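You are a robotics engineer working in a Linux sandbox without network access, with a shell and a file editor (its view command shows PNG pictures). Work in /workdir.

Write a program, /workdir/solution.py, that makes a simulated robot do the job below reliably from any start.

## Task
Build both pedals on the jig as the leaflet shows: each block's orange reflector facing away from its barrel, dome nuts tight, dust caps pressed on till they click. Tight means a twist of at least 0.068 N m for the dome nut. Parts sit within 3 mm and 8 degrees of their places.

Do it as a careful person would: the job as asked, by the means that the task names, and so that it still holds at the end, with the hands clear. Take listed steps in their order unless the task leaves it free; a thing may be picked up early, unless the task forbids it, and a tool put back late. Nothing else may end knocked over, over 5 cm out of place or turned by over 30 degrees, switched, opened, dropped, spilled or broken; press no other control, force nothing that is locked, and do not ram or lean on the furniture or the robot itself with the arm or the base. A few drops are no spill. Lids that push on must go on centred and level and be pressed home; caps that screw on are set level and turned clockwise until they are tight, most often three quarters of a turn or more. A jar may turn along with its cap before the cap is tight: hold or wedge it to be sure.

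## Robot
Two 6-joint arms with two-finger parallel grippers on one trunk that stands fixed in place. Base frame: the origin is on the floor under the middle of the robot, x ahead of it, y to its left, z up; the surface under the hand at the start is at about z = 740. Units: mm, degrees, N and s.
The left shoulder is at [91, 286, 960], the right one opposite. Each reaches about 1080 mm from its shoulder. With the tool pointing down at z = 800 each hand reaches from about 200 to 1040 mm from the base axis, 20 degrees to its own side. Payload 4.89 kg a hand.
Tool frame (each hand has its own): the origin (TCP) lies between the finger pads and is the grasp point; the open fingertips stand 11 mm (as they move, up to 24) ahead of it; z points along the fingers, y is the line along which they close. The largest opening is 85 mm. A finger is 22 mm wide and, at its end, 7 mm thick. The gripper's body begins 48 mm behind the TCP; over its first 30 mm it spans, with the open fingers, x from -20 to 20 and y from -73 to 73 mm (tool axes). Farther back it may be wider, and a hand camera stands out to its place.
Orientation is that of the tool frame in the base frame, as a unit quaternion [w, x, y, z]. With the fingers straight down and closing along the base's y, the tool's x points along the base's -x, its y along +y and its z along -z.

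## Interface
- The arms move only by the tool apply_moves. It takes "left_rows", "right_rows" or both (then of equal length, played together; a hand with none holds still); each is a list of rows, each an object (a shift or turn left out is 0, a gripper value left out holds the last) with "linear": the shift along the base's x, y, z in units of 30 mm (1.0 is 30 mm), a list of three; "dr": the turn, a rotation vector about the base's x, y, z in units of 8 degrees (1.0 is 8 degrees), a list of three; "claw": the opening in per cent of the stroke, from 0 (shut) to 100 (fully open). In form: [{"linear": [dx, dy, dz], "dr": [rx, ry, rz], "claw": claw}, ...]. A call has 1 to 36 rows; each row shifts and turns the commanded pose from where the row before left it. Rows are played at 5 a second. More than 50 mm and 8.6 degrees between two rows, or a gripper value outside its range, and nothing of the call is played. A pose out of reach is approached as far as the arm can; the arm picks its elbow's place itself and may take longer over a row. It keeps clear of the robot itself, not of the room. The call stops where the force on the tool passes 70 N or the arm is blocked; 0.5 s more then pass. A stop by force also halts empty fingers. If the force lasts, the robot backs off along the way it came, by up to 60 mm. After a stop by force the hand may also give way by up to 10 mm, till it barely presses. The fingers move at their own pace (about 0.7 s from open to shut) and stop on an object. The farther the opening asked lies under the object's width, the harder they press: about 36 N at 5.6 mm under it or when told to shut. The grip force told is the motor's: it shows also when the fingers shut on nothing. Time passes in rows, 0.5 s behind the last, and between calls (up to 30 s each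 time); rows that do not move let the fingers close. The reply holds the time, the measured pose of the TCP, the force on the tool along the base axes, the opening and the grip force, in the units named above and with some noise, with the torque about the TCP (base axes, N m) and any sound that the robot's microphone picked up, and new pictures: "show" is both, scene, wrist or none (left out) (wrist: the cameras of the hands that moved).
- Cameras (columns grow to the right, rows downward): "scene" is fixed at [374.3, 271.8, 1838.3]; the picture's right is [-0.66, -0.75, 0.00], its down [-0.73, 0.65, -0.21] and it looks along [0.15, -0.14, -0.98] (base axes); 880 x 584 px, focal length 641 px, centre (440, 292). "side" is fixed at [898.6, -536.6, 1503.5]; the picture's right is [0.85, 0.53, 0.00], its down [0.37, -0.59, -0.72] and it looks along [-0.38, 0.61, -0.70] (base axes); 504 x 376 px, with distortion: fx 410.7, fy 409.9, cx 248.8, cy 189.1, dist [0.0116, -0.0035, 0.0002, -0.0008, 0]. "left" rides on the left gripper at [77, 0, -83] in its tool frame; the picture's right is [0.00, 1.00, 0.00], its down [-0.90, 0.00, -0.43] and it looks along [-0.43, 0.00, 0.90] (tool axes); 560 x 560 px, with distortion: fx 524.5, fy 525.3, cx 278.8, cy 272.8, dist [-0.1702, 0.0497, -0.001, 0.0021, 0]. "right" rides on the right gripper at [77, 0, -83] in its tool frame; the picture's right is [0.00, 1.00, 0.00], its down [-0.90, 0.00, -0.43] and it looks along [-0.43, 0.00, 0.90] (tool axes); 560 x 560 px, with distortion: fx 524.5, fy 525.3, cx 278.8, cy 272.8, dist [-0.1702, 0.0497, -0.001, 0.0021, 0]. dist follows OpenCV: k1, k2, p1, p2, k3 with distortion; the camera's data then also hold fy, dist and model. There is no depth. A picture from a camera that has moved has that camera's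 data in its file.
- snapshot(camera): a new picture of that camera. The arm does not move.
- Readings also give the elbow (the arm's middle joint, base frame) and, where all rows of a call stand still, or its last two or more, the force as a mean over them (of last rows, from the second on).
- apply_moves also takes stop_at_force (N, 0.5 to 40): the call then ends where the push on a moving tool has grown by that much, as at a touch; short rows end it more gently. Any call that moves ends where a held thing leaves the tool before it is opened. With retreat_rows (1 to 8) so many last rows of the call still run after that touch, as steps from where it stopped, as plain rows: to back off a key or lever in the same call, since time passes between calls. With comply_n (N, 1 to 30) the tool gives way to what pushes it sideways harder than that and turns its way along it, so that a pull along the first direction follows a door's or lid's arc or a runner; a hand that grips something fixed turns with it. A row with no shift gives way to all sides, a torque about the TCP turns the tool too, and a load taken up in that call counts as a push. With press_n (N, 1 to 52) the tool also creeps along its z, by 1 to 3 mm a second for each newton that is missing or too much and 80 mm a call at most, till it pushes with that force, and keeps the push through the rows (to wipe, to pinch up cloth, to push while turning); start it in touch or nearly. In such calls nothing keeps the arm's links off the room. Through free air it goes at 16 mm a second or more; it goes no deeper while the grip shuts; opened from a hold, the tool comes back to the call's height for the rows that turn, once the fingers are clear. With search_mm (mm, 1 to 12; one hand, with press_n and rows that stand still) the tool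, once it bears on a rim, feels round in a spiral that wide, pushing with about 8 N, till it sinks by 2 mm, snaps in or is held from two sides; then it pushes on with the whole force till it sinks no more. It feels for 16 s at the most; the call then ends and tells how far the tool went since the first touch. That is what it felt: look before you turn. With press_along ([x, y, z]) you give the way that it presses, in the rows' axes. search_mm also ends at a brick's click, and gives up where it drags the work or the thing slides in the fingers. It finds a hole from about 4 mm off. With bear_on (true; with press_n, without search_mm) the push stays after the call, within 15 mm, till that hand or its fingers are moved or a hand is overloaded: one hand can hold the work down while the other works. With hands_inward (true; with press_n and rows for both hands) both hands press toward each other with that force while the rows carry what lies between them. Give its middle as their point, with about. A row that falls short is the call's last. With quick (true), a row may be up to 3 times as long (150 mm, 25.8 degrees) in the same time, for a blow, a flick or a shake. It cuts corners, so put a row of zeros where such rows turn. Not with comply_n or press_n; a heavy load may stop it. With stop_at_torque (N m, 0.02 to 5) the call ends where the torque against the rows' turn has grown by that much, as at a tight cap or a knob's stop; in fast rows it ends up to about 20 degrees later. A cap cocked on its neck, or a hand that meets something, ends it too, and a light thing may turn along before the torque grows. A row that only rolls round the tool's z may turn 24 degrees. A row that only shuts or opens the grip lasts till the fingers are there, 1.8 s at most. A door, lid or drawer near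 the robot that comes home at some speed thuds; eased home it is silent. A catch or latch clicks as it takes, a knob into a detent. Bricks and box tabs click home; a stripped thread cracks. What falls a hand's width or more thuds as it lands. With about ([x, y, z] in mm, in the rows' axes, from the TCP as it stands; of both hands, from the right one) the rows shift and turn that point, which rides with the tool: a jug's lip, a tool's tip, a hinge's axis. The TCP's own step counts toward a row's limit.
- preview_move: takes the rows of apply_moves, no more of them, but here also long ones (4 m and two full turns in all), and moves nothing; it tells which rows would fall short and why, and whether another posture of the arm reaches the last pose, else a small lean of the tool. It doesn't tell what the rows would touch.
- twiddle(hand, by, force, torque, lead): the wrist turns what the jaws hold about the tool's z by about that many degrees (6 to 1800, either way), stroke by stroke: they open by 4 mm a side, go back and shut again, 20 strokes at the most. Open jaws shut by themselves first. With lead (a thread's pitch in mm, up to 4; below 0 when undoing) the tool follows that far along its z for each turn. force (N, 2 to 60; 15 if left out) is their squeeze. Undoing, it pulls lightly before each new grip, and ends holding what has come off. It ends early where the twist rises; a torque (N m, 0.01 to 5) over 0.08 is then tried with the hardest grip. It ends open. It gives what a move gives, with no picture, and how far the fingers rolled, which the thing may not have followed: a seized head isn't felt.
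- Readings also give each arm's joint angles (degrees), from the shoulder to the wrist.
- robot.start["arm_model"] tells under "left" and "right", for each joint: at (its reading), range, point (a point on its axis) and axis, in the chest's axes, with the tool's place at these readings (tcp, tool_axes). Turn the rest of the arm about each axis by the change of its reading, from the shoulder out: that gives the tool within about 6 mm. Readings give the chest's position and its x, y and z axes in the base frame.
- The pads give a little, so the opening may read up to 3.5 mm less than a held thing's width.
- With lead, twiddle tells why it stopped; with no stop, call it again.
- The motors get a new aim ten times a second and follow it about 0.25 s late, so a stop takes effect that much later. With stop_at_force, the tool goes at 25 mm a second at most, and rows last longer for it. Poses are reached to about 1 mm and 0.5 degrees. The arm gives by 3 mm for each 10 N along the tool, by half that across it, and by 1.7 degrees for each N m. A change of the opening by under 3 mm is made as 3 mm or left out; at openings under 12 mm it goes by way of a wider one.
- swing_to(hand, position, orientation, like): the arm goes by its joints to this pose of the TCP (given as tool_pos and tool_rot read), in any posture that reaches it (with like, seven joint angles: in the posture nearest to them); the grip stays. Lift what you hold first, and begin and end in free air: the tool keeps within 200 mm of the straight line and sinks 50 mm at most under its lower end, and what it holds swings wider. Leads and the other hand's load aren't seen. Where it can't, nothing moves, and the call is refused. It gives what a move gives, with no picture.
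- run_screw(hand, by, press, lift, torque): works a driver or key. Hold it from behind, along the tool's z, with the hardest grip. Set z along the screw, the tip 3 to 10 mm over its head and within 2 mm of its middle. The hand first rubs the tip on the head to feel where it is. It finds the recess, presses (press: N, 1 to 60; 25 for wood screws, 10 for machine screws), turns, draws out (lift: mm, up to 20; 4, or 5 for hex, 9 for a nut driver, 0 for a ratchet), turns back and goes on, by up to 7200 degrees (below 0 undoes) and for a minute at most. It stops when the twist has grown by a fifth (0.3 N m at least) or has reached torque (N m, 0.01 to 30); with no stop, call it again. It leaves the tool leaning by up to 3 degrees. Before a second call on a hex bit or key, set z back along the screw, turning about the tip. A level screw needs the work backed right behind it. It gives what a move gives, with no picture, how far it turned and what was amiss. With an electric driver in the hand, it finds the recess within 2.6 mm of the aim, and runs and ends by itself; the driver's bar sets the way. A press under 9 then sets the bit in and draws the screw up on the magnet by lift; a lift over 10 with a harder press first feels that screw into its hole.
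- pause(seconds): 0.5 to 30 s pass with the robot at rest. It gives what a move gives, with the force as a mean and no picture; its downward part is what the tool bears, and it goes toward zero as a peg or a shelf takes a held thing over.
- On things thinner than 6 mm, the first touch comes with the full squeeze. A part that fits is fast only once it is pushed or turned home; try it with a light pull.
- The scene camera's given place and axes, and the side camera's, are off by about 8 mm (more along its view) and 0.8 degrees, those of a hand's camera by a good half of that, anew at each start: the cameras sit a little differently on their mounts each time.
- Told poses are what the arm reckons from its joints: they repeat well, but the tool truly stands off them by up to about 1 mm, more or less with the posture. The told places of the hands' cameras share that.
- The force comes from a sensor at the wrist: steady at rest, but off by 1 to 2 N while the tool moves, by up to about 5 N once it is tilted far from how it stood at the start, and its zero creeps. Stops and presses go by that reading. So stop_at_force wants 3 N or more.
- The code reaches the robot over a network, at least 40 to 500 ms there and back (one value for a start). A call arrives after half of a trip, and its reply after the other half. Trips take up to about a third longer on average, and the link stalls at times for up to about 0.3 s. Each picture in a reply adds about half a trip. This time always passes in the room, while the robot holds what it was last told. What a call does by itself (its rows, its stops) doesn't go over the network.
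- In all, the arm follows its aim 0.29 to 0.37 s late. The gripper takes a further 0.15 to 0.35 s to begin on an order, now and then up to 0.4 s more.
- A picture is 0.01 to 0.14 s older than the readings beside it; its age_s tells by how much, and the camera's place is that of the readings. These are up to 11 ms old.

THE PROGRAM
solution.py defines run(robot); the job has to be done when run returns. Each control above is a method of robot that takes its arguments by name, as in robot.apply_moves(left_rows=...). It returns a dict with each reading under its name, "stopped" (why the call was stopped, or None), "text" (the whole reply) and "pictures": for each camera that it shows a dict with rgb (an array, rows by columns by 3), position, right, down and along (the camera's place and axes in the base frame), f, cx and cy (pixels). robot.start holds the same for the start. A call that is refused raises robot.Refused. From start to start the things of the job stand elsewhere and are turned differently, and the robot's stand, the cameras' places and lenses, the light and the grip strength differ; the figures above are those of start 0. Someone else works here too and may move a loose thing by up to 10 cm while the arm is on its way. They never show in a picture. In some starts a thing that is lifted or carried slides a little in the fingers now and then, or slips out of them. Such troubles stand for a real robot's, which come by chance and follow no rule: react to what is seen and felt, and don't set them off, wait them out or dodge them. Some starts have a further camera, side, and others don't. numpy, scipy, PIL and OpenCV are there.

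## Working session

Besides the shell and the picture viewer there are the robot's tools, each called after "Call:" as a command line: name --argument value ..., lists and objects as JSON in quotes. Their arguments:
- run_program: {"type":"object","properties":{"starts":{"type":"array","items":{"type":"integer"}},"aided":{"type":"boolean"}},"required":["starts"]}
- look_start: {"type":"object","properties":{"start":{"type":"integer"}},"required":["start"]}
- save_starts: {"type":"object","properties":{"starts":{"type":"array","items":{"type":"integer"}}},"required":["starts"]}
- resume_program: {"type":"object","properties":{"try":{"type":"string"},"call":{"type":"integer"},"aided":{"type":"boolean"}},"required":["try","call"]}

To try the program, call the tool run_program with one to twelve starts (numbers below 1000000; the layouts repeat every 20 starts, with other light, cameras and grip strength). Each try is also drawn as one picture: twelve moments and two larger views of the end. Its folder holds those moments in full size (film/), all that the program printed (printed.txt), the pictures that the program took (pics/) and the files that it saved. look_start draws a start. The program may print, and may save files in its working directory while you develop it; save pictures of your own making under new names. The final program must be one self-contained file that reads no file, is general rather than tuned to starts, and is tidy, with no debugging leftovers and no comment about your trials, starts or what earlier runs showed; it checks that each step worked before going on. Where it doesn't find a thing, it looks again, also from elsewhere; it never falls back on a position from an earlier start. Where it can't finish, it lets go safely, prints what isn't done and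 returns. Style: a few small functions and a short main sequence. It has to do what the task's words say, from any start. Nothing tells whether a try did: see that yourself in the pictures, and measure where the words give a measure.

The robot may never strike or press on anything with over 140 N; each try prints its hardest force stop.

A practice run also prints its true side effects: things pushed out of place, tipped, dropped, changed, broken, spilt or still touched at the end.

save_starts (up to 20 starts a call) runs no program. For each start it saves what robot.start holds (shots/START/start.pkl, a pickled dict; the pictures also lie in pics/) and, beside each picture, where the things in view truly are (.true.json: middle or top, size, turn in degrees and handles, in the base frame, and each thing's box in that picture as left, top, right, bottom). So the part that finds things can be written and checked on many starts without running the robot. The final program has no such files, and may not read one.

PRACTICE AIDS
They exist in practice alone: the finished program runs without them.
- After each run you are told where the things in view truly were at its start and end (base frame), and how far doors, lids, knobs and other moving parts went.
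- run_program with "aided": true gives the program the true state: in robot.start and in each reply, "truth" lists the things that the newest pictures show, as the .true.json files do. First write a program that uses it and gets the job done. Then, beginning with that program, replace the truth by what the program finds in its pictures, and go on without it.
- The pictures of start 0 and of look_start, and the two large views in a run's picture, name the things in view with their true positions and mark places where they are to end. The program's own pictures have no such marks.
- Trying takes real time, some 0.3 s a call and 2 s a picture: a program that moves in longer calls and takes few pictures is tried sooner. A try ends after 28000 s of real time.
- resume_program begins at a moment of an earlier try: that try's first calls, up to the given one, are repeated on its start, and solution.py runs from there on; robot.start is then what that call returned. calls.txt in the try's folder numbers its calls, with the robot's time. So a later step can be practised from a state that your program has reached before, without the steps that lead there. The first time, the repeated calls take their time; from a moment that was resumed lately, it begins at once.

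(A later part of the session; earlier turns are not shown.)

View /workdir/dev/a.png

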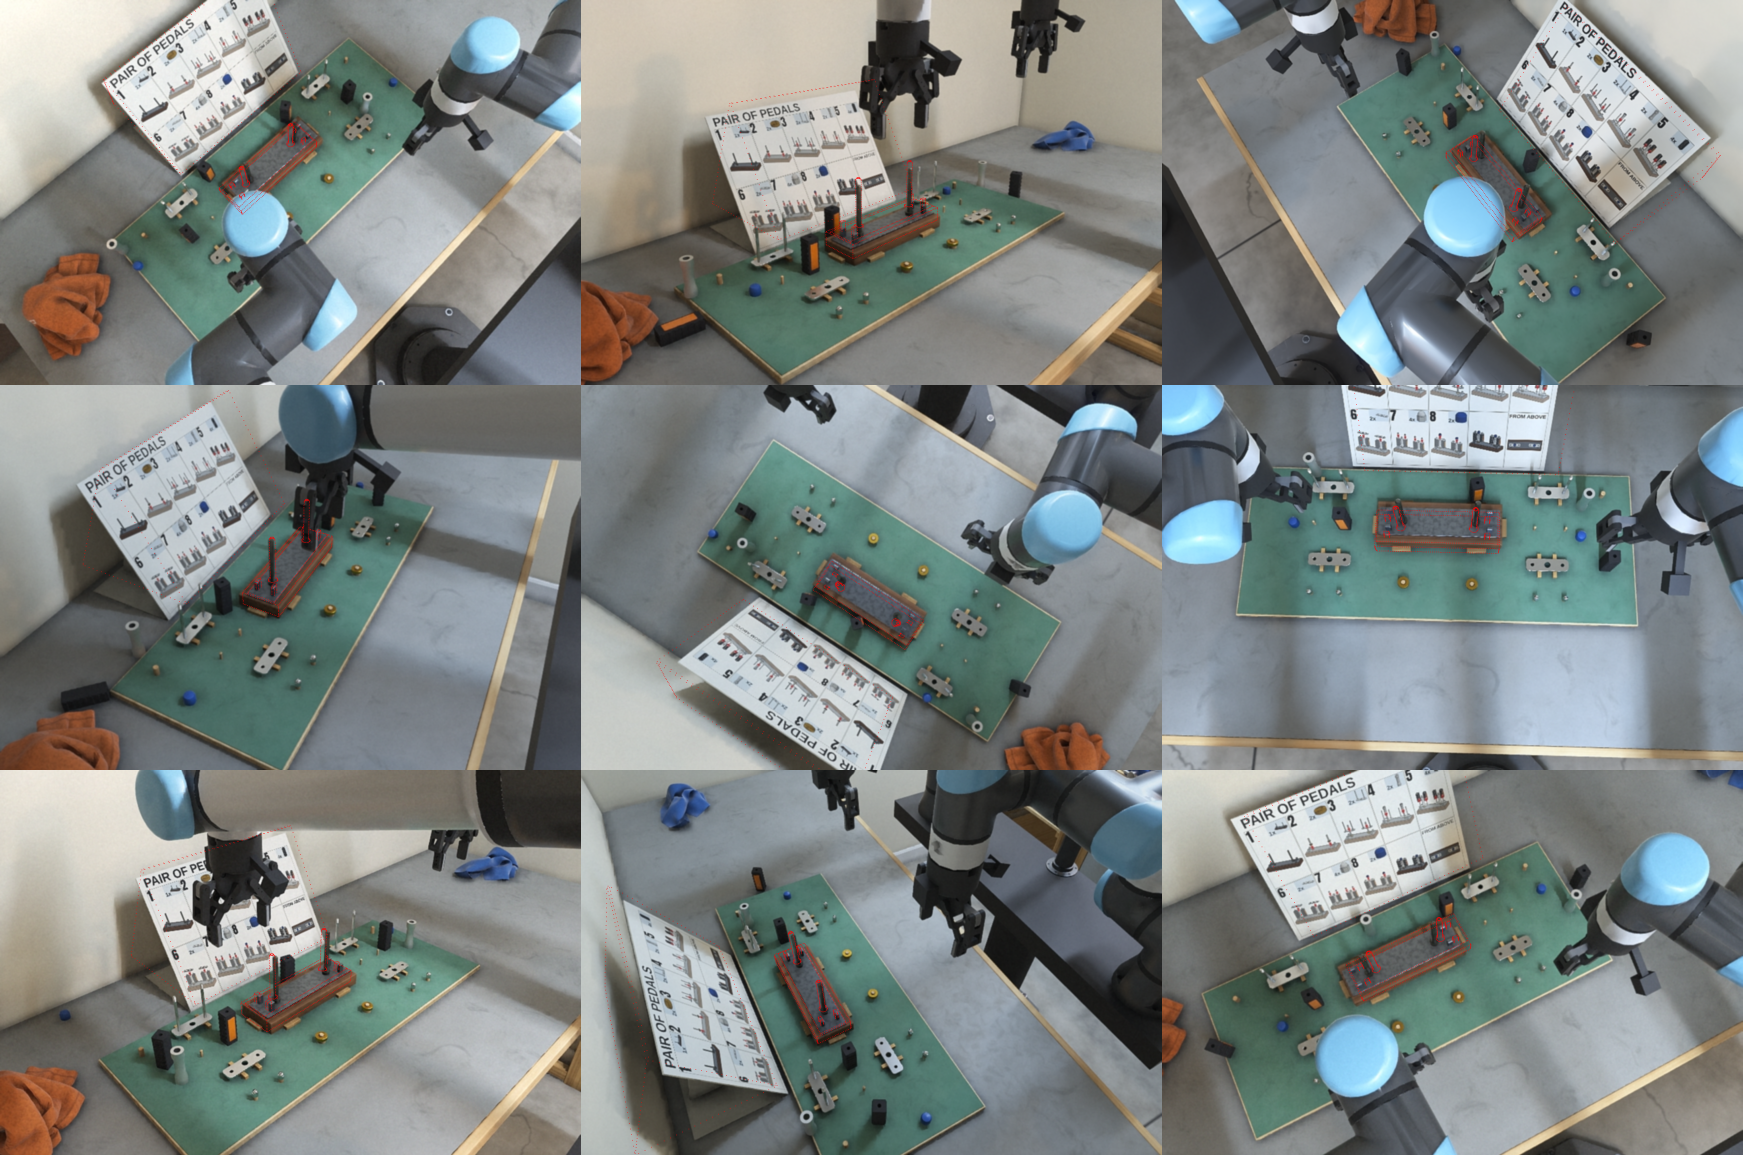

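```bash
cd /workdir && ls -la . src dev && cat src/a_geometry.py
```

```text
.:
total 36
drwxr-xr-x  8 agent agent 4096 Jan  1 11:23 .
drwxr-xr-x 22 root  root  4096 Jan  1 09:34 ..
drwxr-xr-x  2 agent agent 4096 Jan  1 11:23 dev
drwxr-xr-x  2 agent agent 4096 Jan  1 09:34 pics
drwxr-xr-x  8 agent agent 4096 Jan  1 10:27 runs
drwxr-xr-x 22 agent agent 4096 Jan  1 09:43 shots
-rw-r--r--  1 agent agent 3916 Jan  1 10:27 solution.py
drwxr-xr-x  2 agent agent 4096 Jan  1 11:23 src
drwxr-xr-x  3 agent agent 4096 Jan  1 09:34 start0

dev:
total 20628
drwxr-xr-x 2 agent agent    4096 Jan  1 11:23 .
drwxr-xr-x 8 agent agent    4096 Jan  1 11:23 ..
-rw-r--r-- 1 agent agent     256 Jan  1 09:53 F0.npy
-rw-r--r-- 1 agent agent     256 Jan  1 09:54 F1.npy
-rw-r--r-- 1 agent agent 2852774 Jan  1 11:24 a.png
-rw-r--r-- 1 agent agent 1089350 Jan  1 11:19 b.png
-rw-r--r-- 1 agent agent    2229 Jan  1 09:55 base.py
-rw-r--r-- 1 agent agent    1854 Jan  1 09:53 fit1.py
-rw-r--r-- 1 agent agent    1742 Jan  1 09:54 fit2.py
-rw-r--r-- 1 agent agent    2939 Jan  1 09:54 fit3.py
-rw-r--r-- 1 agent agent    2083 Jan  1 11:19 fit4.py
-rw-r--r-- 1 agent agent 1711299 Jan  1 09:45 leaf.png
-rw-r--r-- 1 agent agent     957 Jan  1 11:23 lib.py
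-rw-r--r-- 1 agent agent     748 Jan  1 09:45 mont.py
-rw-r--r-- 1 agent agent 3011764 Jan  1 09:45 sc0.png
-rw-r--r-- 1 agent agent 3019336 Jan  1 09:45 sc12.png
-rw-r--r-- 1 agent agent 3219820 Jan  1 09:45 sc16.png
-rw-r--r-- 1 agent agent 3120558 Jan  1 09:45 sc4.png
-rw-r--r-- 1 agent agent 3024767 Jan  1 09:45 sc8.png
-rw-r--r-- 1 agent agent     582 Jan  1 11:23 t1.py
-rw-r--r-- 1 agent agent    6100 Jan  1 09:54 vis.py

src:
total 36
drwxr-xr-x 2 agent agent 4096 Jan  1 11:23 .
drwxr-xr-x 8 agent agent 4096 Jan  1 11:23 ..
-rw-r--r-- 1 agent agent 7048 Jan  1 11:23 a_geometry.py
-rw-r--r-- 1 agent agent 4140 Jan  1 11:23 b_parts.py
-rw-r--r-- 1 agent agent 9264 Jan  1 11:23 c_vision.py
"""Builds two pedals on the jig, step by step as the leaflet shows.

Every part is found by matching the edges of its model to the hand cameras' pictures. A part is
measured again in the fingers, lowered on to its spindle or rod by feel, and checked by eye.
Lengths are in mm and angles in degrees; a pose is a 4 x 4 matrix, in the base frame unless said.
"""
from dataclasses import dataclass, field
from functools import lru_cache
from itertools import product

import cv2
import numpy as np
from numpy.linalg import inv, norm
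from scipy.optimize import least_squares
from scipy.spatial import ConvexHull
from scipy.spatial.transform import Rotation


class Trouble(Exception):
    """A step did not work; it is tried again after a fresh look."""


# ---------------------------------------------------------------- poses

def frame(x=0.0, y=0.0, z=0.0, yaw=0.0, pitch=0.0, roll=0.0):
    pose = np.eye(4)
    pose[:3, 3] = x, y, z
    if yaw or pitch or roll:
        pose[:3, :3] = Rotation.from_euler("ZYX", [yaw, pitch, roll], degrees=True).as_matrix()
    return pose


def unpack(pose):
    """The six numbers that frame() would make this pose from."""
    r = pose[:3, :3]
    angles = np.arctan2([r[1, 0], -r[2, 0], r[2, 1]], [r[0, 0], np.hypot(r[0, 0], r[1, 0]), r[2, 2]])
    return np.r_[pose[:3, 3], np.degrees(angles)]


def put(pose, points):
    return np.asarray(points) @ pose[:3, :3].T + pose[:3, 3]


def raised(pose, by):
    return frame(z=by) @ pose


def grid(xs, ys=(0.0,), zs=(0.0,)):
    return np.array(list(product(xs, ys, zs)), float)


def span(half, step):
    return np.arange(-half, half + step / 2, step)


def wrap(angle, period=360.0):
    return (angle + period / 2) % period - period / 2


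DOWN = np.diag([-1.0, 1.0, -1.0, 1.0])  # the tool pointing down, its camera toward the robot
UP = np.array([0.0, 0.0, 1.0])


# ---------------------------------------------------------------- models

def ring(radius, z, x=0.0, y=0.0, n=24):
    a = np.arange(n) * 2 * np.pi / n
    return np.c_[x + radius * np.cos(a), y + radius * np.sin(a), np.full(n, float(z))]


def lathe(profile, x=0.0, y=0.0, n=24):
    """Corners of a round solid with this profile of (radius, height)."""
    return np.vstack([ring(radius, z, x, y, n) for radius, z in profile])


def slab(size_x, size_y, bottom, top, x=0.0, y=0.0, fillet=0.0):
    """Corners of a box, its upright edges rounded."""
    cores = grid([x - size_x / 2 + fillet, x + size_x / 2 - fillet],
                 [y - size_y / 2 + fillet, y + size_y / 2 - fillet], [bottom, top])
    return np.vstack([core + ring(fillet, 0, n=16 if fillet else 1) for core in cores])


class Shape:
    """Convex solids, and loops (corners, facing) drawn on them, sampled along their edges."""

    def __init__(self, solids, loops=(), step=3.0):
        self.corners = np.vstack(solids)
        self.centre = (self.corners.min(0) + self.corners.max(0)) / 2
        self.solids, edges = [], []
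        for corners in solids:
            hull = ConvexHull(corners)
            self.solids.append((np.unique(hull.equations.round(5), axis=0), hull.min_bound, hull.max_bound))
            normals = hull.equations[:, :3]
            for i, k in product(range(len(normals)), range(3)):
                j, ends = hull.neighbors[i, k], corners[hull.simplices[i, [k - 1, k - 2]]]
                if i < j and normals[i] @ normals[j] < 0.9999:
                    edges.append((*ends, normals[i], normals[j], normals[i] @ normals[j] < 0.55))
        for corners, facing in loops:
            edges += [(a, b, facing, facing, True) for a, b in zip(corners, np.roll(corners, 1, 0))]
        rows = []
        for a, b, *faces, sharp in edges:
            n = int(np.ceil(norm(b - a) / step))
            rows += [np.r_[a + (b - a) * (i + 0.5) / n, (b - a) / n, *faces, sharp] for i in range(n)]
        self.points, self.strokes, self.face_a, self.face_b, sharp = np.hsplit(np.array(rows), [3, 6, 9, 12])
        self.sharp = sharp[:, 0] > 0

    def hides(self, eye, points):
        """Which of the points this shape hides from the eye."""
        hidden = np.zeros(len(points), bool)
        low, high = np.minimum(points.min(0), eye), np.maximum(points.max(0), eye)
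        for planes, solid_low, solid_high in self.solids:
            if (solid_low < high).all() and (solid_high > low).all():
                a, b = (p @ planes[:, :3].T + planes[:, 3] + 0.2 for p in (points, eye))
                t = a / np.where(a == b, 1e-9, a - b)
                hidden |= np.where(a > b, t, 0).max(1).clip(0) < np.where(a <= b, t, 1).min(1).clip(None, 1)
        return hidden

    def outline(self, eye):
        """Indices of the edge points that show as edges from the eye."""
        a, b = (((eye - self.points) * face).sum(1) > 0 for face in (self.face_a, self.face_b))
        shown = np.flatnonzero((a ^ b) | (a & b & self.sharp))
        return shown[~self.hides(eye, self.points[shown])]

    def distance(self, points, far):
        """How near the points come to the shape (below 0: inside), up to far."""
        for planes, low, high in self.solids:
            near = points[((points > low - far) & (points < high + far)).all(1)]
            if len(near):
                far = min(far, (near @ planes[:, :3].T + planes[:, 3]).max(1).min())
        return far


@dataclass(eq=False)
class Thing:
    shape: Shape
    pose: np.ndarray
    kind: "Kind" = None

    @property
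    def centre(self):
        return put(self.pose, self.shape.centre)


def clearance(thing, others, far=20.0):
    """The least distance between a thing and any of the others, up to far."""
    for other in others:
        relative = inv(other.pose) @ thing.pose
        corners = put(relative, thing.shape.corners)
        if ((corners.min(0) < other.shape.corners.max(0) + far).all()
                and (corners.max(0) > other.shape.corners.min(0) - far).all()):
            far = other.shape.distance(np.vstack([corners, put(relative, thing.shape.points)]), far)
            far = thing.shape.distance(put(inv(relative), other.shape.points), far)
    return far


def fingertip(gap):
    """How far the fingertips stand ahead of the TCP at this opening."""
    return np.sqrt(57.15 ** 2 - (gap / 2 - 6) ** 2) - 33.15


@lru_cache(None)
def gripper(gap):
    """The hand and wrist in the tool frame, at this opening."""
    tip, half = fingertip(gap), gap / 2
    solids = [slab(40, 84, -104, -48), lathe([(39, -190), (39, -103)], n=8), lathe([(62, -300), (62, -190)], n=8),
              slab(26, 34, -120, -83, -46), slab(34, 32, -118, -85, 84)]
    for side in (-1, 1):
        pad = np.vstack([slab(22, 7, tip - 38, tip - 3, 0, half + 3.5), slab(16, 7, tip - 3, tip, 0, half + 3.5)])
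        links = np.vstack([slab(30, 30, tip - 50, tip - 38, 0, half + 17), slab(38, 64, -90, -70, 0, 42)])
        solids += [s * [1, side, 1] for s in (pad, slab(15, 6, tip - 38, tip - 6, 0, half + 10), links)]
    return Shape(solids, step=6)


def hand_at(tool, gap):
    return Thing(gripper(round(gap)), tool)
```

```bash
cd /workdir && cat src/b_parts.py && cat src/c_vision.py
```

```text
# The kit, measured from the middle of the jig at the height of the board's top.
BOARD_THICKNESS, BOARD_SIZE, BOARD_MIDDLE = 14.0, np.array([326.0, 810.0]), np.array([-37.0, 0.0])
JIG_TOP, SPINDLE_Y, SPINDLE_TOP = 32.0, 75.0, 141.0
ROD_Y, ROD_TOP = 31.0, 134.5
SPINDLE = [(5.5, 36), (5.5, SPINDLE_TOP - 4), (3, SPINDLE_TOP)]
JIG = Shape([slab(80, 256, 0, 30), slab(60, 250, 28, JIG_TOP)]
            + [lathe(p, 0, y) for y in (-SPINDLE_Y, SPINDLE_Y) for p in (SPINDLE, [(9, 30), (9, 39.5)])]
            + [slab(6, 10, 30, 52, x, y) for x in (-17.5, 17.5) for y in (-102.5, 102.5)], step=4)
RESTS = Shape([solid * [1, side, 1] for side in (-1, 1) for solid in (
    *(slab(50, 8, 0, 8, x, y) for x, y in ((-80, 208), (-80, 242), (80, 205), (80, 255))),
    *(slab(8, 40, 0, 9, x, 76) for x in (-45, 45)), slab(40, 8, 0, 9, 0, 133),
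    *(lathe([(r, 0), (r, h)], x, y, 8) for r, h, x, y in (
        (9, 7, -125, 70), (4.5, 16, -125, 70), (4.5, 8, -150, 200), (4.5, 8, -150, 260),
        (2.5, 15, 0, 200), (2.5, 15, 0, 265), (5, 22, 80, 340))))], step=4)
GROUND = Shape([slab(*BOARD_SIZE, -40, 0, *BOARD_MIDDLE), slab(3000, 3000, -60, -BOARD_THICKNESS)], step=200)
LEAFLET = Shape([np.vstack([slab(280, 430, -15, -14, 292, -48), slab(4, 430, 250, 255, 299, -48)])], step=12)


@dataclass(eq=False)
class Kind:
    """A kind of part. Its frame lies in the middle of its underside; the jaws close along its y."""
    name: str
    shape: Shape
    paint: str  # its colour, see View.paint
    width: float  # between the jaws
    grip: float  # height of the fingertips on it
    period: float  # the turn after which it looks the same; 0 for a round part
    seat: float  # height of its underside in the finished pedal
    offsets: tuple  # its places along the pedal, from the spindle
    turns: tuple  # the hand's yaws, relative to the pedal, that leave room at its place
    rest: tuple = ()  # height and spots of its rests on the board
    lying: tuple = ()  # its other stable attitudes, as (pitch, roll)


def plate(length_along_x):
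    return slab(*((88, 26) if length_along_x else (26, 88)), 0, 4, fillet=7)


def loop(x, y, bottom, top):
    return np.array([[x, -y, bottom], [x, y, bottom], [x, y, top], [x, -y, top]], float)


ROD = [(3, 2), (3, 86), (1.6, 87.5)]
BARREL_END = [(11, 0), (11, 11), (8, 21)]
DOME = [(4.8, 5)] + [(4.8 * np.cos(a), 8.2 + 4.8 * np.sin(a)) for a in np.radians([0, 22, 44, 66, 85])]
REFLECTOR = grid([12.5], span(4, 4), np.linspace(14, 58, 8))

BEARING = Kind("bearing", Shape([lathe([(12, 0), (12, 7)], n=32)], [(ring(5.8, 7), UP), (ring(5.8, 0), -UP)]),
               "brass", 24, 0.0, 0, 39.5, (0,), (0, 30, -30, 90, -90), (7, [(-125, 70)]))
INNER = Kind("inner plate", Shape([plate(False)] + [lathe(ROD, 0, y, 12) for y in (-ROD_Y, ROD_Y)],
                                  [(ring(6.1, 4), UP), (ring(6.1, 0), -UP)]),
             "steel", 68, 71.0, 180, 47.0, (0,), (0,), (8, [(80, 230)]), ((97, 0),))
BARREL = Kind("barrel", Shape([lathe(BARREL_END), lathe([(9, 5), (9, 67)]), lathe([(r, 72 - z) for r, z in BARREL_END])],
                              [(ring(6, 72), UP), (ring(6, 0), -UP)]),
              "steel", 22, 55.0, 0, 51.0, (0,), (90, -90), lying=((90, 0),))
BLOCK = Kind("block", Shape([slab(24, 24.5, 0, 72, fillet=1.5)], [(ring(3.5, 72, n=16), UP), (ring(3.5, 0, n=16), -UP)]),
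             "black", 24, 52.0, 90, 51.0, (ROD_Y, -ROD_Y), (90, -90), lying=((90, 0),))
OUTER = Kind("outer plate", Shape([plate(True)], [(ring(r, z, x), UP if z else -UP) for z in (0, 4)
                                                  for r, x in ((6.1, 0), (3.5, ROD_Y), (3.5, -ROD_Y))]),
             "steel", 26, -0.5, 180, 123.0, (0,), (90, -90), (8, [(-80, 225)]))
NUT = Kind("dome nut", Shape([lathe([(5.77, 0), (5.77, 7)], n=6), lathe(DOME)], step=1.5),
           "steel", 10, 1.3, 60, 127.0, (ROD_Y, -ROD_Y), (0,), (8, [(-150, 200), (-150, 260)]), ((90, 90),))
CAP = Kind("dust cap", Shape([lathe([(10.4, 0), (10.4, 13.7), (7.8, 17)], n=32)]),
           "blue", 21, 4.0, 0, 127.5, (0,), (90, -90), lying=((90, 0), (180, 0)))
STEPS = (BEARING, INNER, BARREL, BLOCK, OUTER, NUT, CAP)


# ---------------------------------------------------------------- seeing

class View:
    """A picture with its camera's pose, and the things known to stand in front of the camera."""

    def __init__(self, picture, pose=None, covers=()):
        self.pose = camera_pose(picture) if pose is None else pose
        self.covers = list(covers)
        self.focal = np.array([picture["f"], picture.get("fy", picture["f"])])
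        self.middle = np.array([picture["cx"], picture["cy"]])
        self.dist = np.array(picture.get("dist", np.zeros(5)), float)
        self.image = cv2.GaussianBlur(np.asarray(picture["rgb"], np.float32), (0, 0), 0.8)
        self.size = np.array(self.image.shape[1::-1])
        self.tone = 12 * np.sqrt(self.image + 10)  # lifts the faint edges on dark rubber
        self.maps = {}

    @property
    def eye(self):
        return self.pose[:3, 3]

    def pixels(self, points):
        q = put(inv(self.pose), points)
        x, y = np.moveaxis(q[..., :2] / q[..., 2:].clip(1e-3), -1, 0)
        k1, k2, p1, p2, k3 = self.dist
        r = (x * x + y * y).clip(0, 1.2)
        scale = 1 + r * (k1 + r * (k2 + r * k3))
        return np.stack([x * scale + 2 * p1 * x * y + p2 * (r + 2 * x * x),
                         y * scale + 2 * p2 * x * y + p1 * (r + 2 * y * y)], -1) * self.focal + self.middle

    def points_at(self, pixels, z):
        """Where the rays through the pixels reach the height z."""
        q = (np.asarray(pixels, float).reshape(-1, 1, 2) - self.middle) / self.focal
        q = cv2.undistortPoints(q, np.eye(3), self.dist)[:, 0]
        rays = np.c_[q, np.ones(len(q))] @ self.pose[:3, :3].T
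        return self.eye + rays * (z - self.eye[2]) / rays[:, 2:].clip(None, -1e-3)

    def inside(self, pixels):
        return ((pixels > 2) & (pixels < self.size - 3)).all(-1)

    def paint(self, name):
        """Where the picture has this colour, from 0 to 1."""
        if name not in self.maps:
            smooth = cv2.GaussianBlur(self.image, (0, 0), 1.0)
            r, g, b = np.moveaxis(np.log(smooth + 8), -1, 0)
            level = np.log(np.percentile(smooth.max(2), 70) + 8)
            margins = {
                "green": lambda: [g - r - 0.17, g - b + 0.08],
                "blue": lambda: [b - g - 0.3, b - r - 0.5],
                "brass": lambda: [g - b - 0.6, 0.45 - (r - g)],
                "orange": lambda: [r - b - 0.7, r - g - 0.25],
                "black": lambda: [level - 0.45 - np.maximum(r, g), 0.3 - abs(g - r), 0.45 - abs(b - g)],
                "steel": lambda: [0.2 - (g - r), 0.2 - (r - g), 0.3 - abs(b - g), g - level + 0.7],
            }[name]()
            self.maps[name] = (np.min(margins, 0) * 8 + 0.5).clip(0, 1).astype(np.float32)
        return self.maps[name]

    def grain(self, blur):
        """Strength and direction of the edges, as the cosine and sine of the doubled angle."""
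        if blur not in self.maps:
            dx, dy = (cv2.Sobel(self.tone, -1, *order, scale=1 / 8) for order in ((1, 0), (0, 1)))
            tensor = np.dstack([(dx * dx - dy * dy).sum(2), (2 * dx * dy).sum(2), (dx * dx + dy * dy).sum(2)])
            tensor = cv2.GaussianBlur(tensor, (0, 0), blur)
            self.maps[blur] = tensor[..., :2] / (tensor[..., 2:] + 3 + 3 * np.median(tensor[..., 2]))
        return self.maps[blur]

    def edges(self, thing, others=()):
        """The thing's visible edge points, their normals in the picture, their lengths there, and the full length."""
        shown = thing.shape.outline(put(inv(thing.pose), self.eye))
        points = put(thing.pose, thing.shape.points[shown])
        pixels = self.pixels(points)
        strokes = self.pixels(points + 0.1 * thing.shape.strokes[shown] @ thing.pose[:3, :3].T) - pixels
        lengths = norm(strokes, axis=1) + 1e-9
        free = self.inside(pixels) & ~self.hidden(points, others)
        normals = strokes[:, ::-1] * [1, -1] / lengths[:, None]
        return points[free], normals[free], 10 * lengths[free], 10 * lengths.sum()

    def hidden(self, points, others=()):
        hidden = np.zeros(len(points), bool)
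        for cover in [*self.covers, *others]:
            back = inv(cover.pose)
            hidden |= cover.shape.hides(put(back, self.eye), put(back, points))
        return hidden

    def nearest_edges(self, points, normals, reach):
        """The picture's edge next to each point, along its normal, and that edge's strength."""
        steps = span(reach + 1, 0.5)
        pixels = self.pixels(points)
        profile = sample(self.tone, pixels[:, None] + steps[:, None] * normals[:, None])
        slope = norm(profile[:, 2:] - profile[:, :-2], axis=2)
        before, here, after, steps = slope[:, :-2], slope[:, 1:-1], slope[:, 2:], steps[2:-2]
        peaks = np.sqrt(here) * (here >= before) * (here >= after) * np.exp(-0.5 * (steps / reach) ** 2)
        best = np.arange(len(points)), peaks.argmax(1)
        bend = np.minimum(before[best] - 2 * here[best] + after[best], -1e-6)
        offset = steps[best[1]] + 0.25 * ((before[best] - after[best]) / bend).clip(-1, 1)
        return pixels + offset[:, None] * normals, (here[best] / 7).clip(0, 1) ** 2 * (peaks[best] > 0)


def camera_pose(picture):
    pose = frame(*picture["position"])
    pose[:3, :3] = Rotation.from_matrix(np.array([picture[k] for k in ("right", "down", "along")]).T).as_matrix()
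    return pose


def sample(image, pixels):
    pixels = np.ascontiguousarray(pixels, np.float32)
    return cv2.remap(image, pixels if pixels.ndim == 3 else pixels[None], None, cv2.INTER_LINEAR)


def match(thing, views, others=(), shifts=np.zeros((1, 3)), blur=0.7):
    """How well the thing's edges agree with the pictures' (up to 1), for each shift of it."""
    total, weight = np.zeros(len(shifts)), 0.0
    for view in views:
        points, normals, lengths, full = view.edges(thing, others)
        if lengths.sum() > 0.2 * full:
            doubled = np.c_[normals[:, 0] ** 2 - normals[:, 1] ** 2, 2 * normals.prod(1)] * lengths[:, None]
            total += (sample(view.grain(blur), view.pixels(points + shifts[:, None])) * doubled).sum((1, 2))
            weight += max(lengths.sum(), 0.55 * full)
    return total / max(weight, 1.0)


def scan(thing, poses, shifts, views, others=(), blur=1.2):
    """The best match among the poses, each tried at all the shifts."""
    found = []
    for pose in poses:
        scores = match(Thing(thing.shape, pose), views, others, shifts, blur)
        found.append((scores.max(), frame(*shifts[scores.argmax()]) @ pose))
    score, pose = max(found, key=lambda entry: entry[0])
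    return Thing(thing.shape, pose, thing.kind), score


def refine(thing, views, slack, others=(), axes=np.eye(4), reaches=(4, 3, 2, 1.5)):
    """Fits the thing's pose to the edges. slack: how freely it shifts along and turns about the axes."""
    pivot = frame(*thing.centre)
    pivot[:3, :3] = axes[:3, :3]
    slack, state = np.array(slack, float), np.zeros(6)

    def motion(amounts):
        x, y, z, roll, pitch, yaw = amounts * slack
        return pivot @ frame(x, y, z, yaw, pitch, roll) @ inv(pivot)

    for reach in reaches:
        moved, pairs = motion(state), []
        for view in views:
            points, normals, lengths, _ = view.edges(Thing(thing.shape, moved @ thing.pose), others)
            if len(points):
                found, strength = view.nearest_edges(points, normals, reach)
                pairs.append((view, put(inv(moved), points), normals, found, strength * lengths / 8))
        if not pairs:
            break

        def misses(amounts):
            moved = motion(amounts)
            return np.concatenate([((view.pixels(put(moved, points)) - found) * normals).sum(1)
                                   for view, points, normals, found, _ in pairs])

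        miss = misses(state)
        slopes = np.array([(misses(state + 0.01 * e) - miss) / 0.01 if s else 0 * miss for e, s in zip(np.eye(6), slack)]).T
        step = np.zeros(6)
        for _ in range(4):
            weights = np.concatenate([pair[4] for pair in pairs]) / (1 + (3 * (miss + slopes @ step) / reach) ** 2)
            step = -np.linalg.solve(slopes.T @ (slopes * weights[:, None]) + np.eye(6), slopes.T @ (weights * miss) + state)
        state += step
    return Thing(thing.shape, motion(state) @ thing.pose, thing.kind)


def find_board(views, height):
    """The kit's rough pose, from the green of its board."""
    xs, ys = np.arange(100, 1400, 5.0), np.arange(-900, 900, 5.0)
    ground = grid(xs, ys, [height]).reshape(len(xs), len(ys), 3)
    green = sum(sample(view.paint("green") - 0.25, view.pixels(ground)) for view in views)
    found = []
    for yaw in span(60, 1.5):
        local = put(frame(yaw=-yaw), grid(span(450, 5), span(450, 5))).reshape(181, 181, 3)
        cover = cv2.filter2D(green, -1, (abs(local[..., :2]) < BOARD_SIZE / 2).all(2).astype(np.float32),
                             borderType=cv2.BORDER_CONSTANT)
        found.append((cover.max() * 25 / BOARD_SIZE.prod(), ground.reshape(-1, 3)[cover.argmax()], yaw))
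    share, middle, yaw = max(found, key=lambda entry: entry[0])
    if share < 0.25:
        raise Trouble("the board is not in sight")
    return frame(*middle, yaw) @ frame(*-BOARD_MIDDLE)
```

```bash
cd /workdir && cat dev/lib.py dev/base.py dev/mont.py dev/t1.py
```

```text
import glob, json, pickle, sys, time
exec(compile(''.join(open(f).read() for f in sorted(glob.glob('/workdir/src/*.py'))),'core','exec'))
from mont import mont, save
np.set_printoptions(precision=2,suppress=True,linewidth=170)
def draw(v,things,scale=1,box=None,others=(),col=(255,0,255),im=None):
    if im is None: im=cv2.resize(v.image.clip(0,255).astype(np.uint8),None,fx=scale,fy=scale,interpolation=cv2.INTER_CUBIC)
    for t in things:
        P=v.edges(t,[o for o in others if o is not t])[0]
        for u in ((v.pixels(P)+.5)*scale-.5).round().astype(int): im[u[1]:u[1]+1+(scale>1),u[0]:u[0]+1+(scale>1)]=col
    if box:
        c=(v.pixels(things[0].centre)+.5)*scale; return cv2.getRectSubPix(im,(box,box),(float(round(c[0]))+.5,float(round(c[1]))+.5))
    return im
def truth(s): return json.load(open(f'/workdir/shots/{s%20}/pics/000_scene.true.json'))['things']
def kit(s):
    b=truth(s)[0]['centre']; return frame(b[0]+125.4,b[1]-69.6,754)
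import numpy as np, cv2, pickle, time
from scipy.spatial.transform import Rotation as Rot

def quat_to_mat(q): return Rot.from_quat([q[1],q[2],q[3],q[0]]).as_matrix()
def Rz(d): return Rot.from_euler('z',d,degrees=True).as_matrix()
def Ry(d): return Rot.from_euler('y',d,degrees=True).as_matrix()
def Rx(d): return Rot.from_euler('x',d,degrees=True).as_matrix()
DOWN=np.diag([-1.,1,-1])
OUT=[]
def tip(g): return 24-57.15+np.sqrt(57.15**2-(g/2-6)**2)
class Arm:
    def __init__(s,robot,side):
        s.robot,s.side=robot,side; s.r=robot.start; s.sync()
    def sync(s):
        s.p=np.array(s.r[s.side+'_tool_pos'],float); s.R=quat_to_mat(s.r[s.side+'_tool_rot'])
    def get(s,k): return np.array(s.r[s.side+'_'+k])
    def rows(s,p,R,step=45.,turn=8.,claw=None):
        p=np.array(p,float); d=p-s.p; rv=Rot.from_matrix(R@s.R.T).as_rotvec(degrees=True)
        n=int(max(1,np.ceil(np.linalg.norm(d)/step),np.ceil(np.linalg.norm(rv)/turn)))
        row={'linear':list(d/n/30),'dr':list(rv/n/8)}
        if claw is not None: row['claw']=claw/0.85
        s.p,s.R=p,R
        return [dict(row) for _ in range(n)]
    def log(s,name):
        r=s.r; known=('clock','left','right','chest')
        extra=[l for l in r['text'].split('\n') if not l.startswith(known)]
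        yaw=Rot.from_matrix(quat_to_mat(r[s.side+'_tool_rot'])@DOWN).as_rotvec(degrees=True).round(1)
        print(name,r['clock'],s.get('tool_pos'),yaw,'F',s.get('wrist_force'),'T',s.get('torque'),'g',s.get('finger_gap'),s.get('gripper_force'),r['stopped'] or '',extra or '')
        if r.get('pictures'): OUT.append((name,{k:v for k,v in r.items()})); pickle.dump(OUT,open('explore.pkl','wb'))
    def play(s,rows,name='',**kw):
        show=kw.pop('show',None)
        for i in range(0,len(rows),36):
            k=dict(kw)
            if show and i+36>=len(rows): k['show']=show
            s.r=s.robot.apply_moves(**{s.side+'_rows':rows[i:i+36]},**k)
            if s.r['stopped']: break
        s.log(name); s.sync()
        return s.r
    def go(s,p,R=None,step=45.,turn=8.,claw=None,still=0,**kw):
        return s.play(s.rows(p,s.R if R is None else R,step,turn,claw)+[{}]*still,**kw)
    def grip(s,w,**kw): return s.play([{'claw':max(w,0)/0.85}],**kw)
import pickle, numpy as np, cv2, sys
def mont(ims, nc):
    h=max(i.shape[0] for i in ims); w=max(i.shape[1] for i in ims)
    nr=(len(ims)+nc-1)//nc
    out=np.zeros((nr*h,nc*w,3),np.uint8)
    for k,i in enumerate(ims): out[k//nc*h:k//nc*h+i.shape[0],k%nc*w:k%nc*w+i.shape[1]]=i
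    return out
def save(p,rgb): cv2.imwrite(p,np.ascontiguousarray(rgb[...,::-1]))
if __name__=='__main__':
    for b in range(0,20,4):
        ims=[pickle.load(open(f'shots/{s}/start.pkl','rb'))['pictures']['scene']['rgb'] for s in range(b,b+4)]
        save(f'dev/sc{b}.png',mont(ims,2))
    d=pickle.load(open('shots/0/start.pkl','rb'))['pictures']['scene']['rgb']
    save('dev/leaf.png',cv2.resize(d[0:260,120:450],None,fx=4,fy=4,interpolation=cv2.INTER_CUBIC))
from lib import *
ims=[]
for s in range(20):
    d=pickle.load(open(f'../shots/{s}/start.pkl','rb')); V={k:View(p) for k,p in d['pictures'].items()}
    t=time.time(); B=find_board([V[k] for k in ('scene','left','right')],754); B2=find_board([V['scene']],754)
    print(s,(unpack(B)-unpack(kit(s)))[[0,1,3]],(unpack(B2)-unpack(kit(s)))[[0,1,3]],round(time.time()-t,1))
    if s in (2,6,8,11,12,14,17,18,19): ims.append(cv2.resize(draw(V['scene'],[Thing(sh,kit(s)) for sh in (JIG,LEAFLET)],2,col=(255,0,0)),None,fx=.33,fy=.33,interpolation=cv2.INTER_AREA))
save('a.png',mont(ims,3))
```

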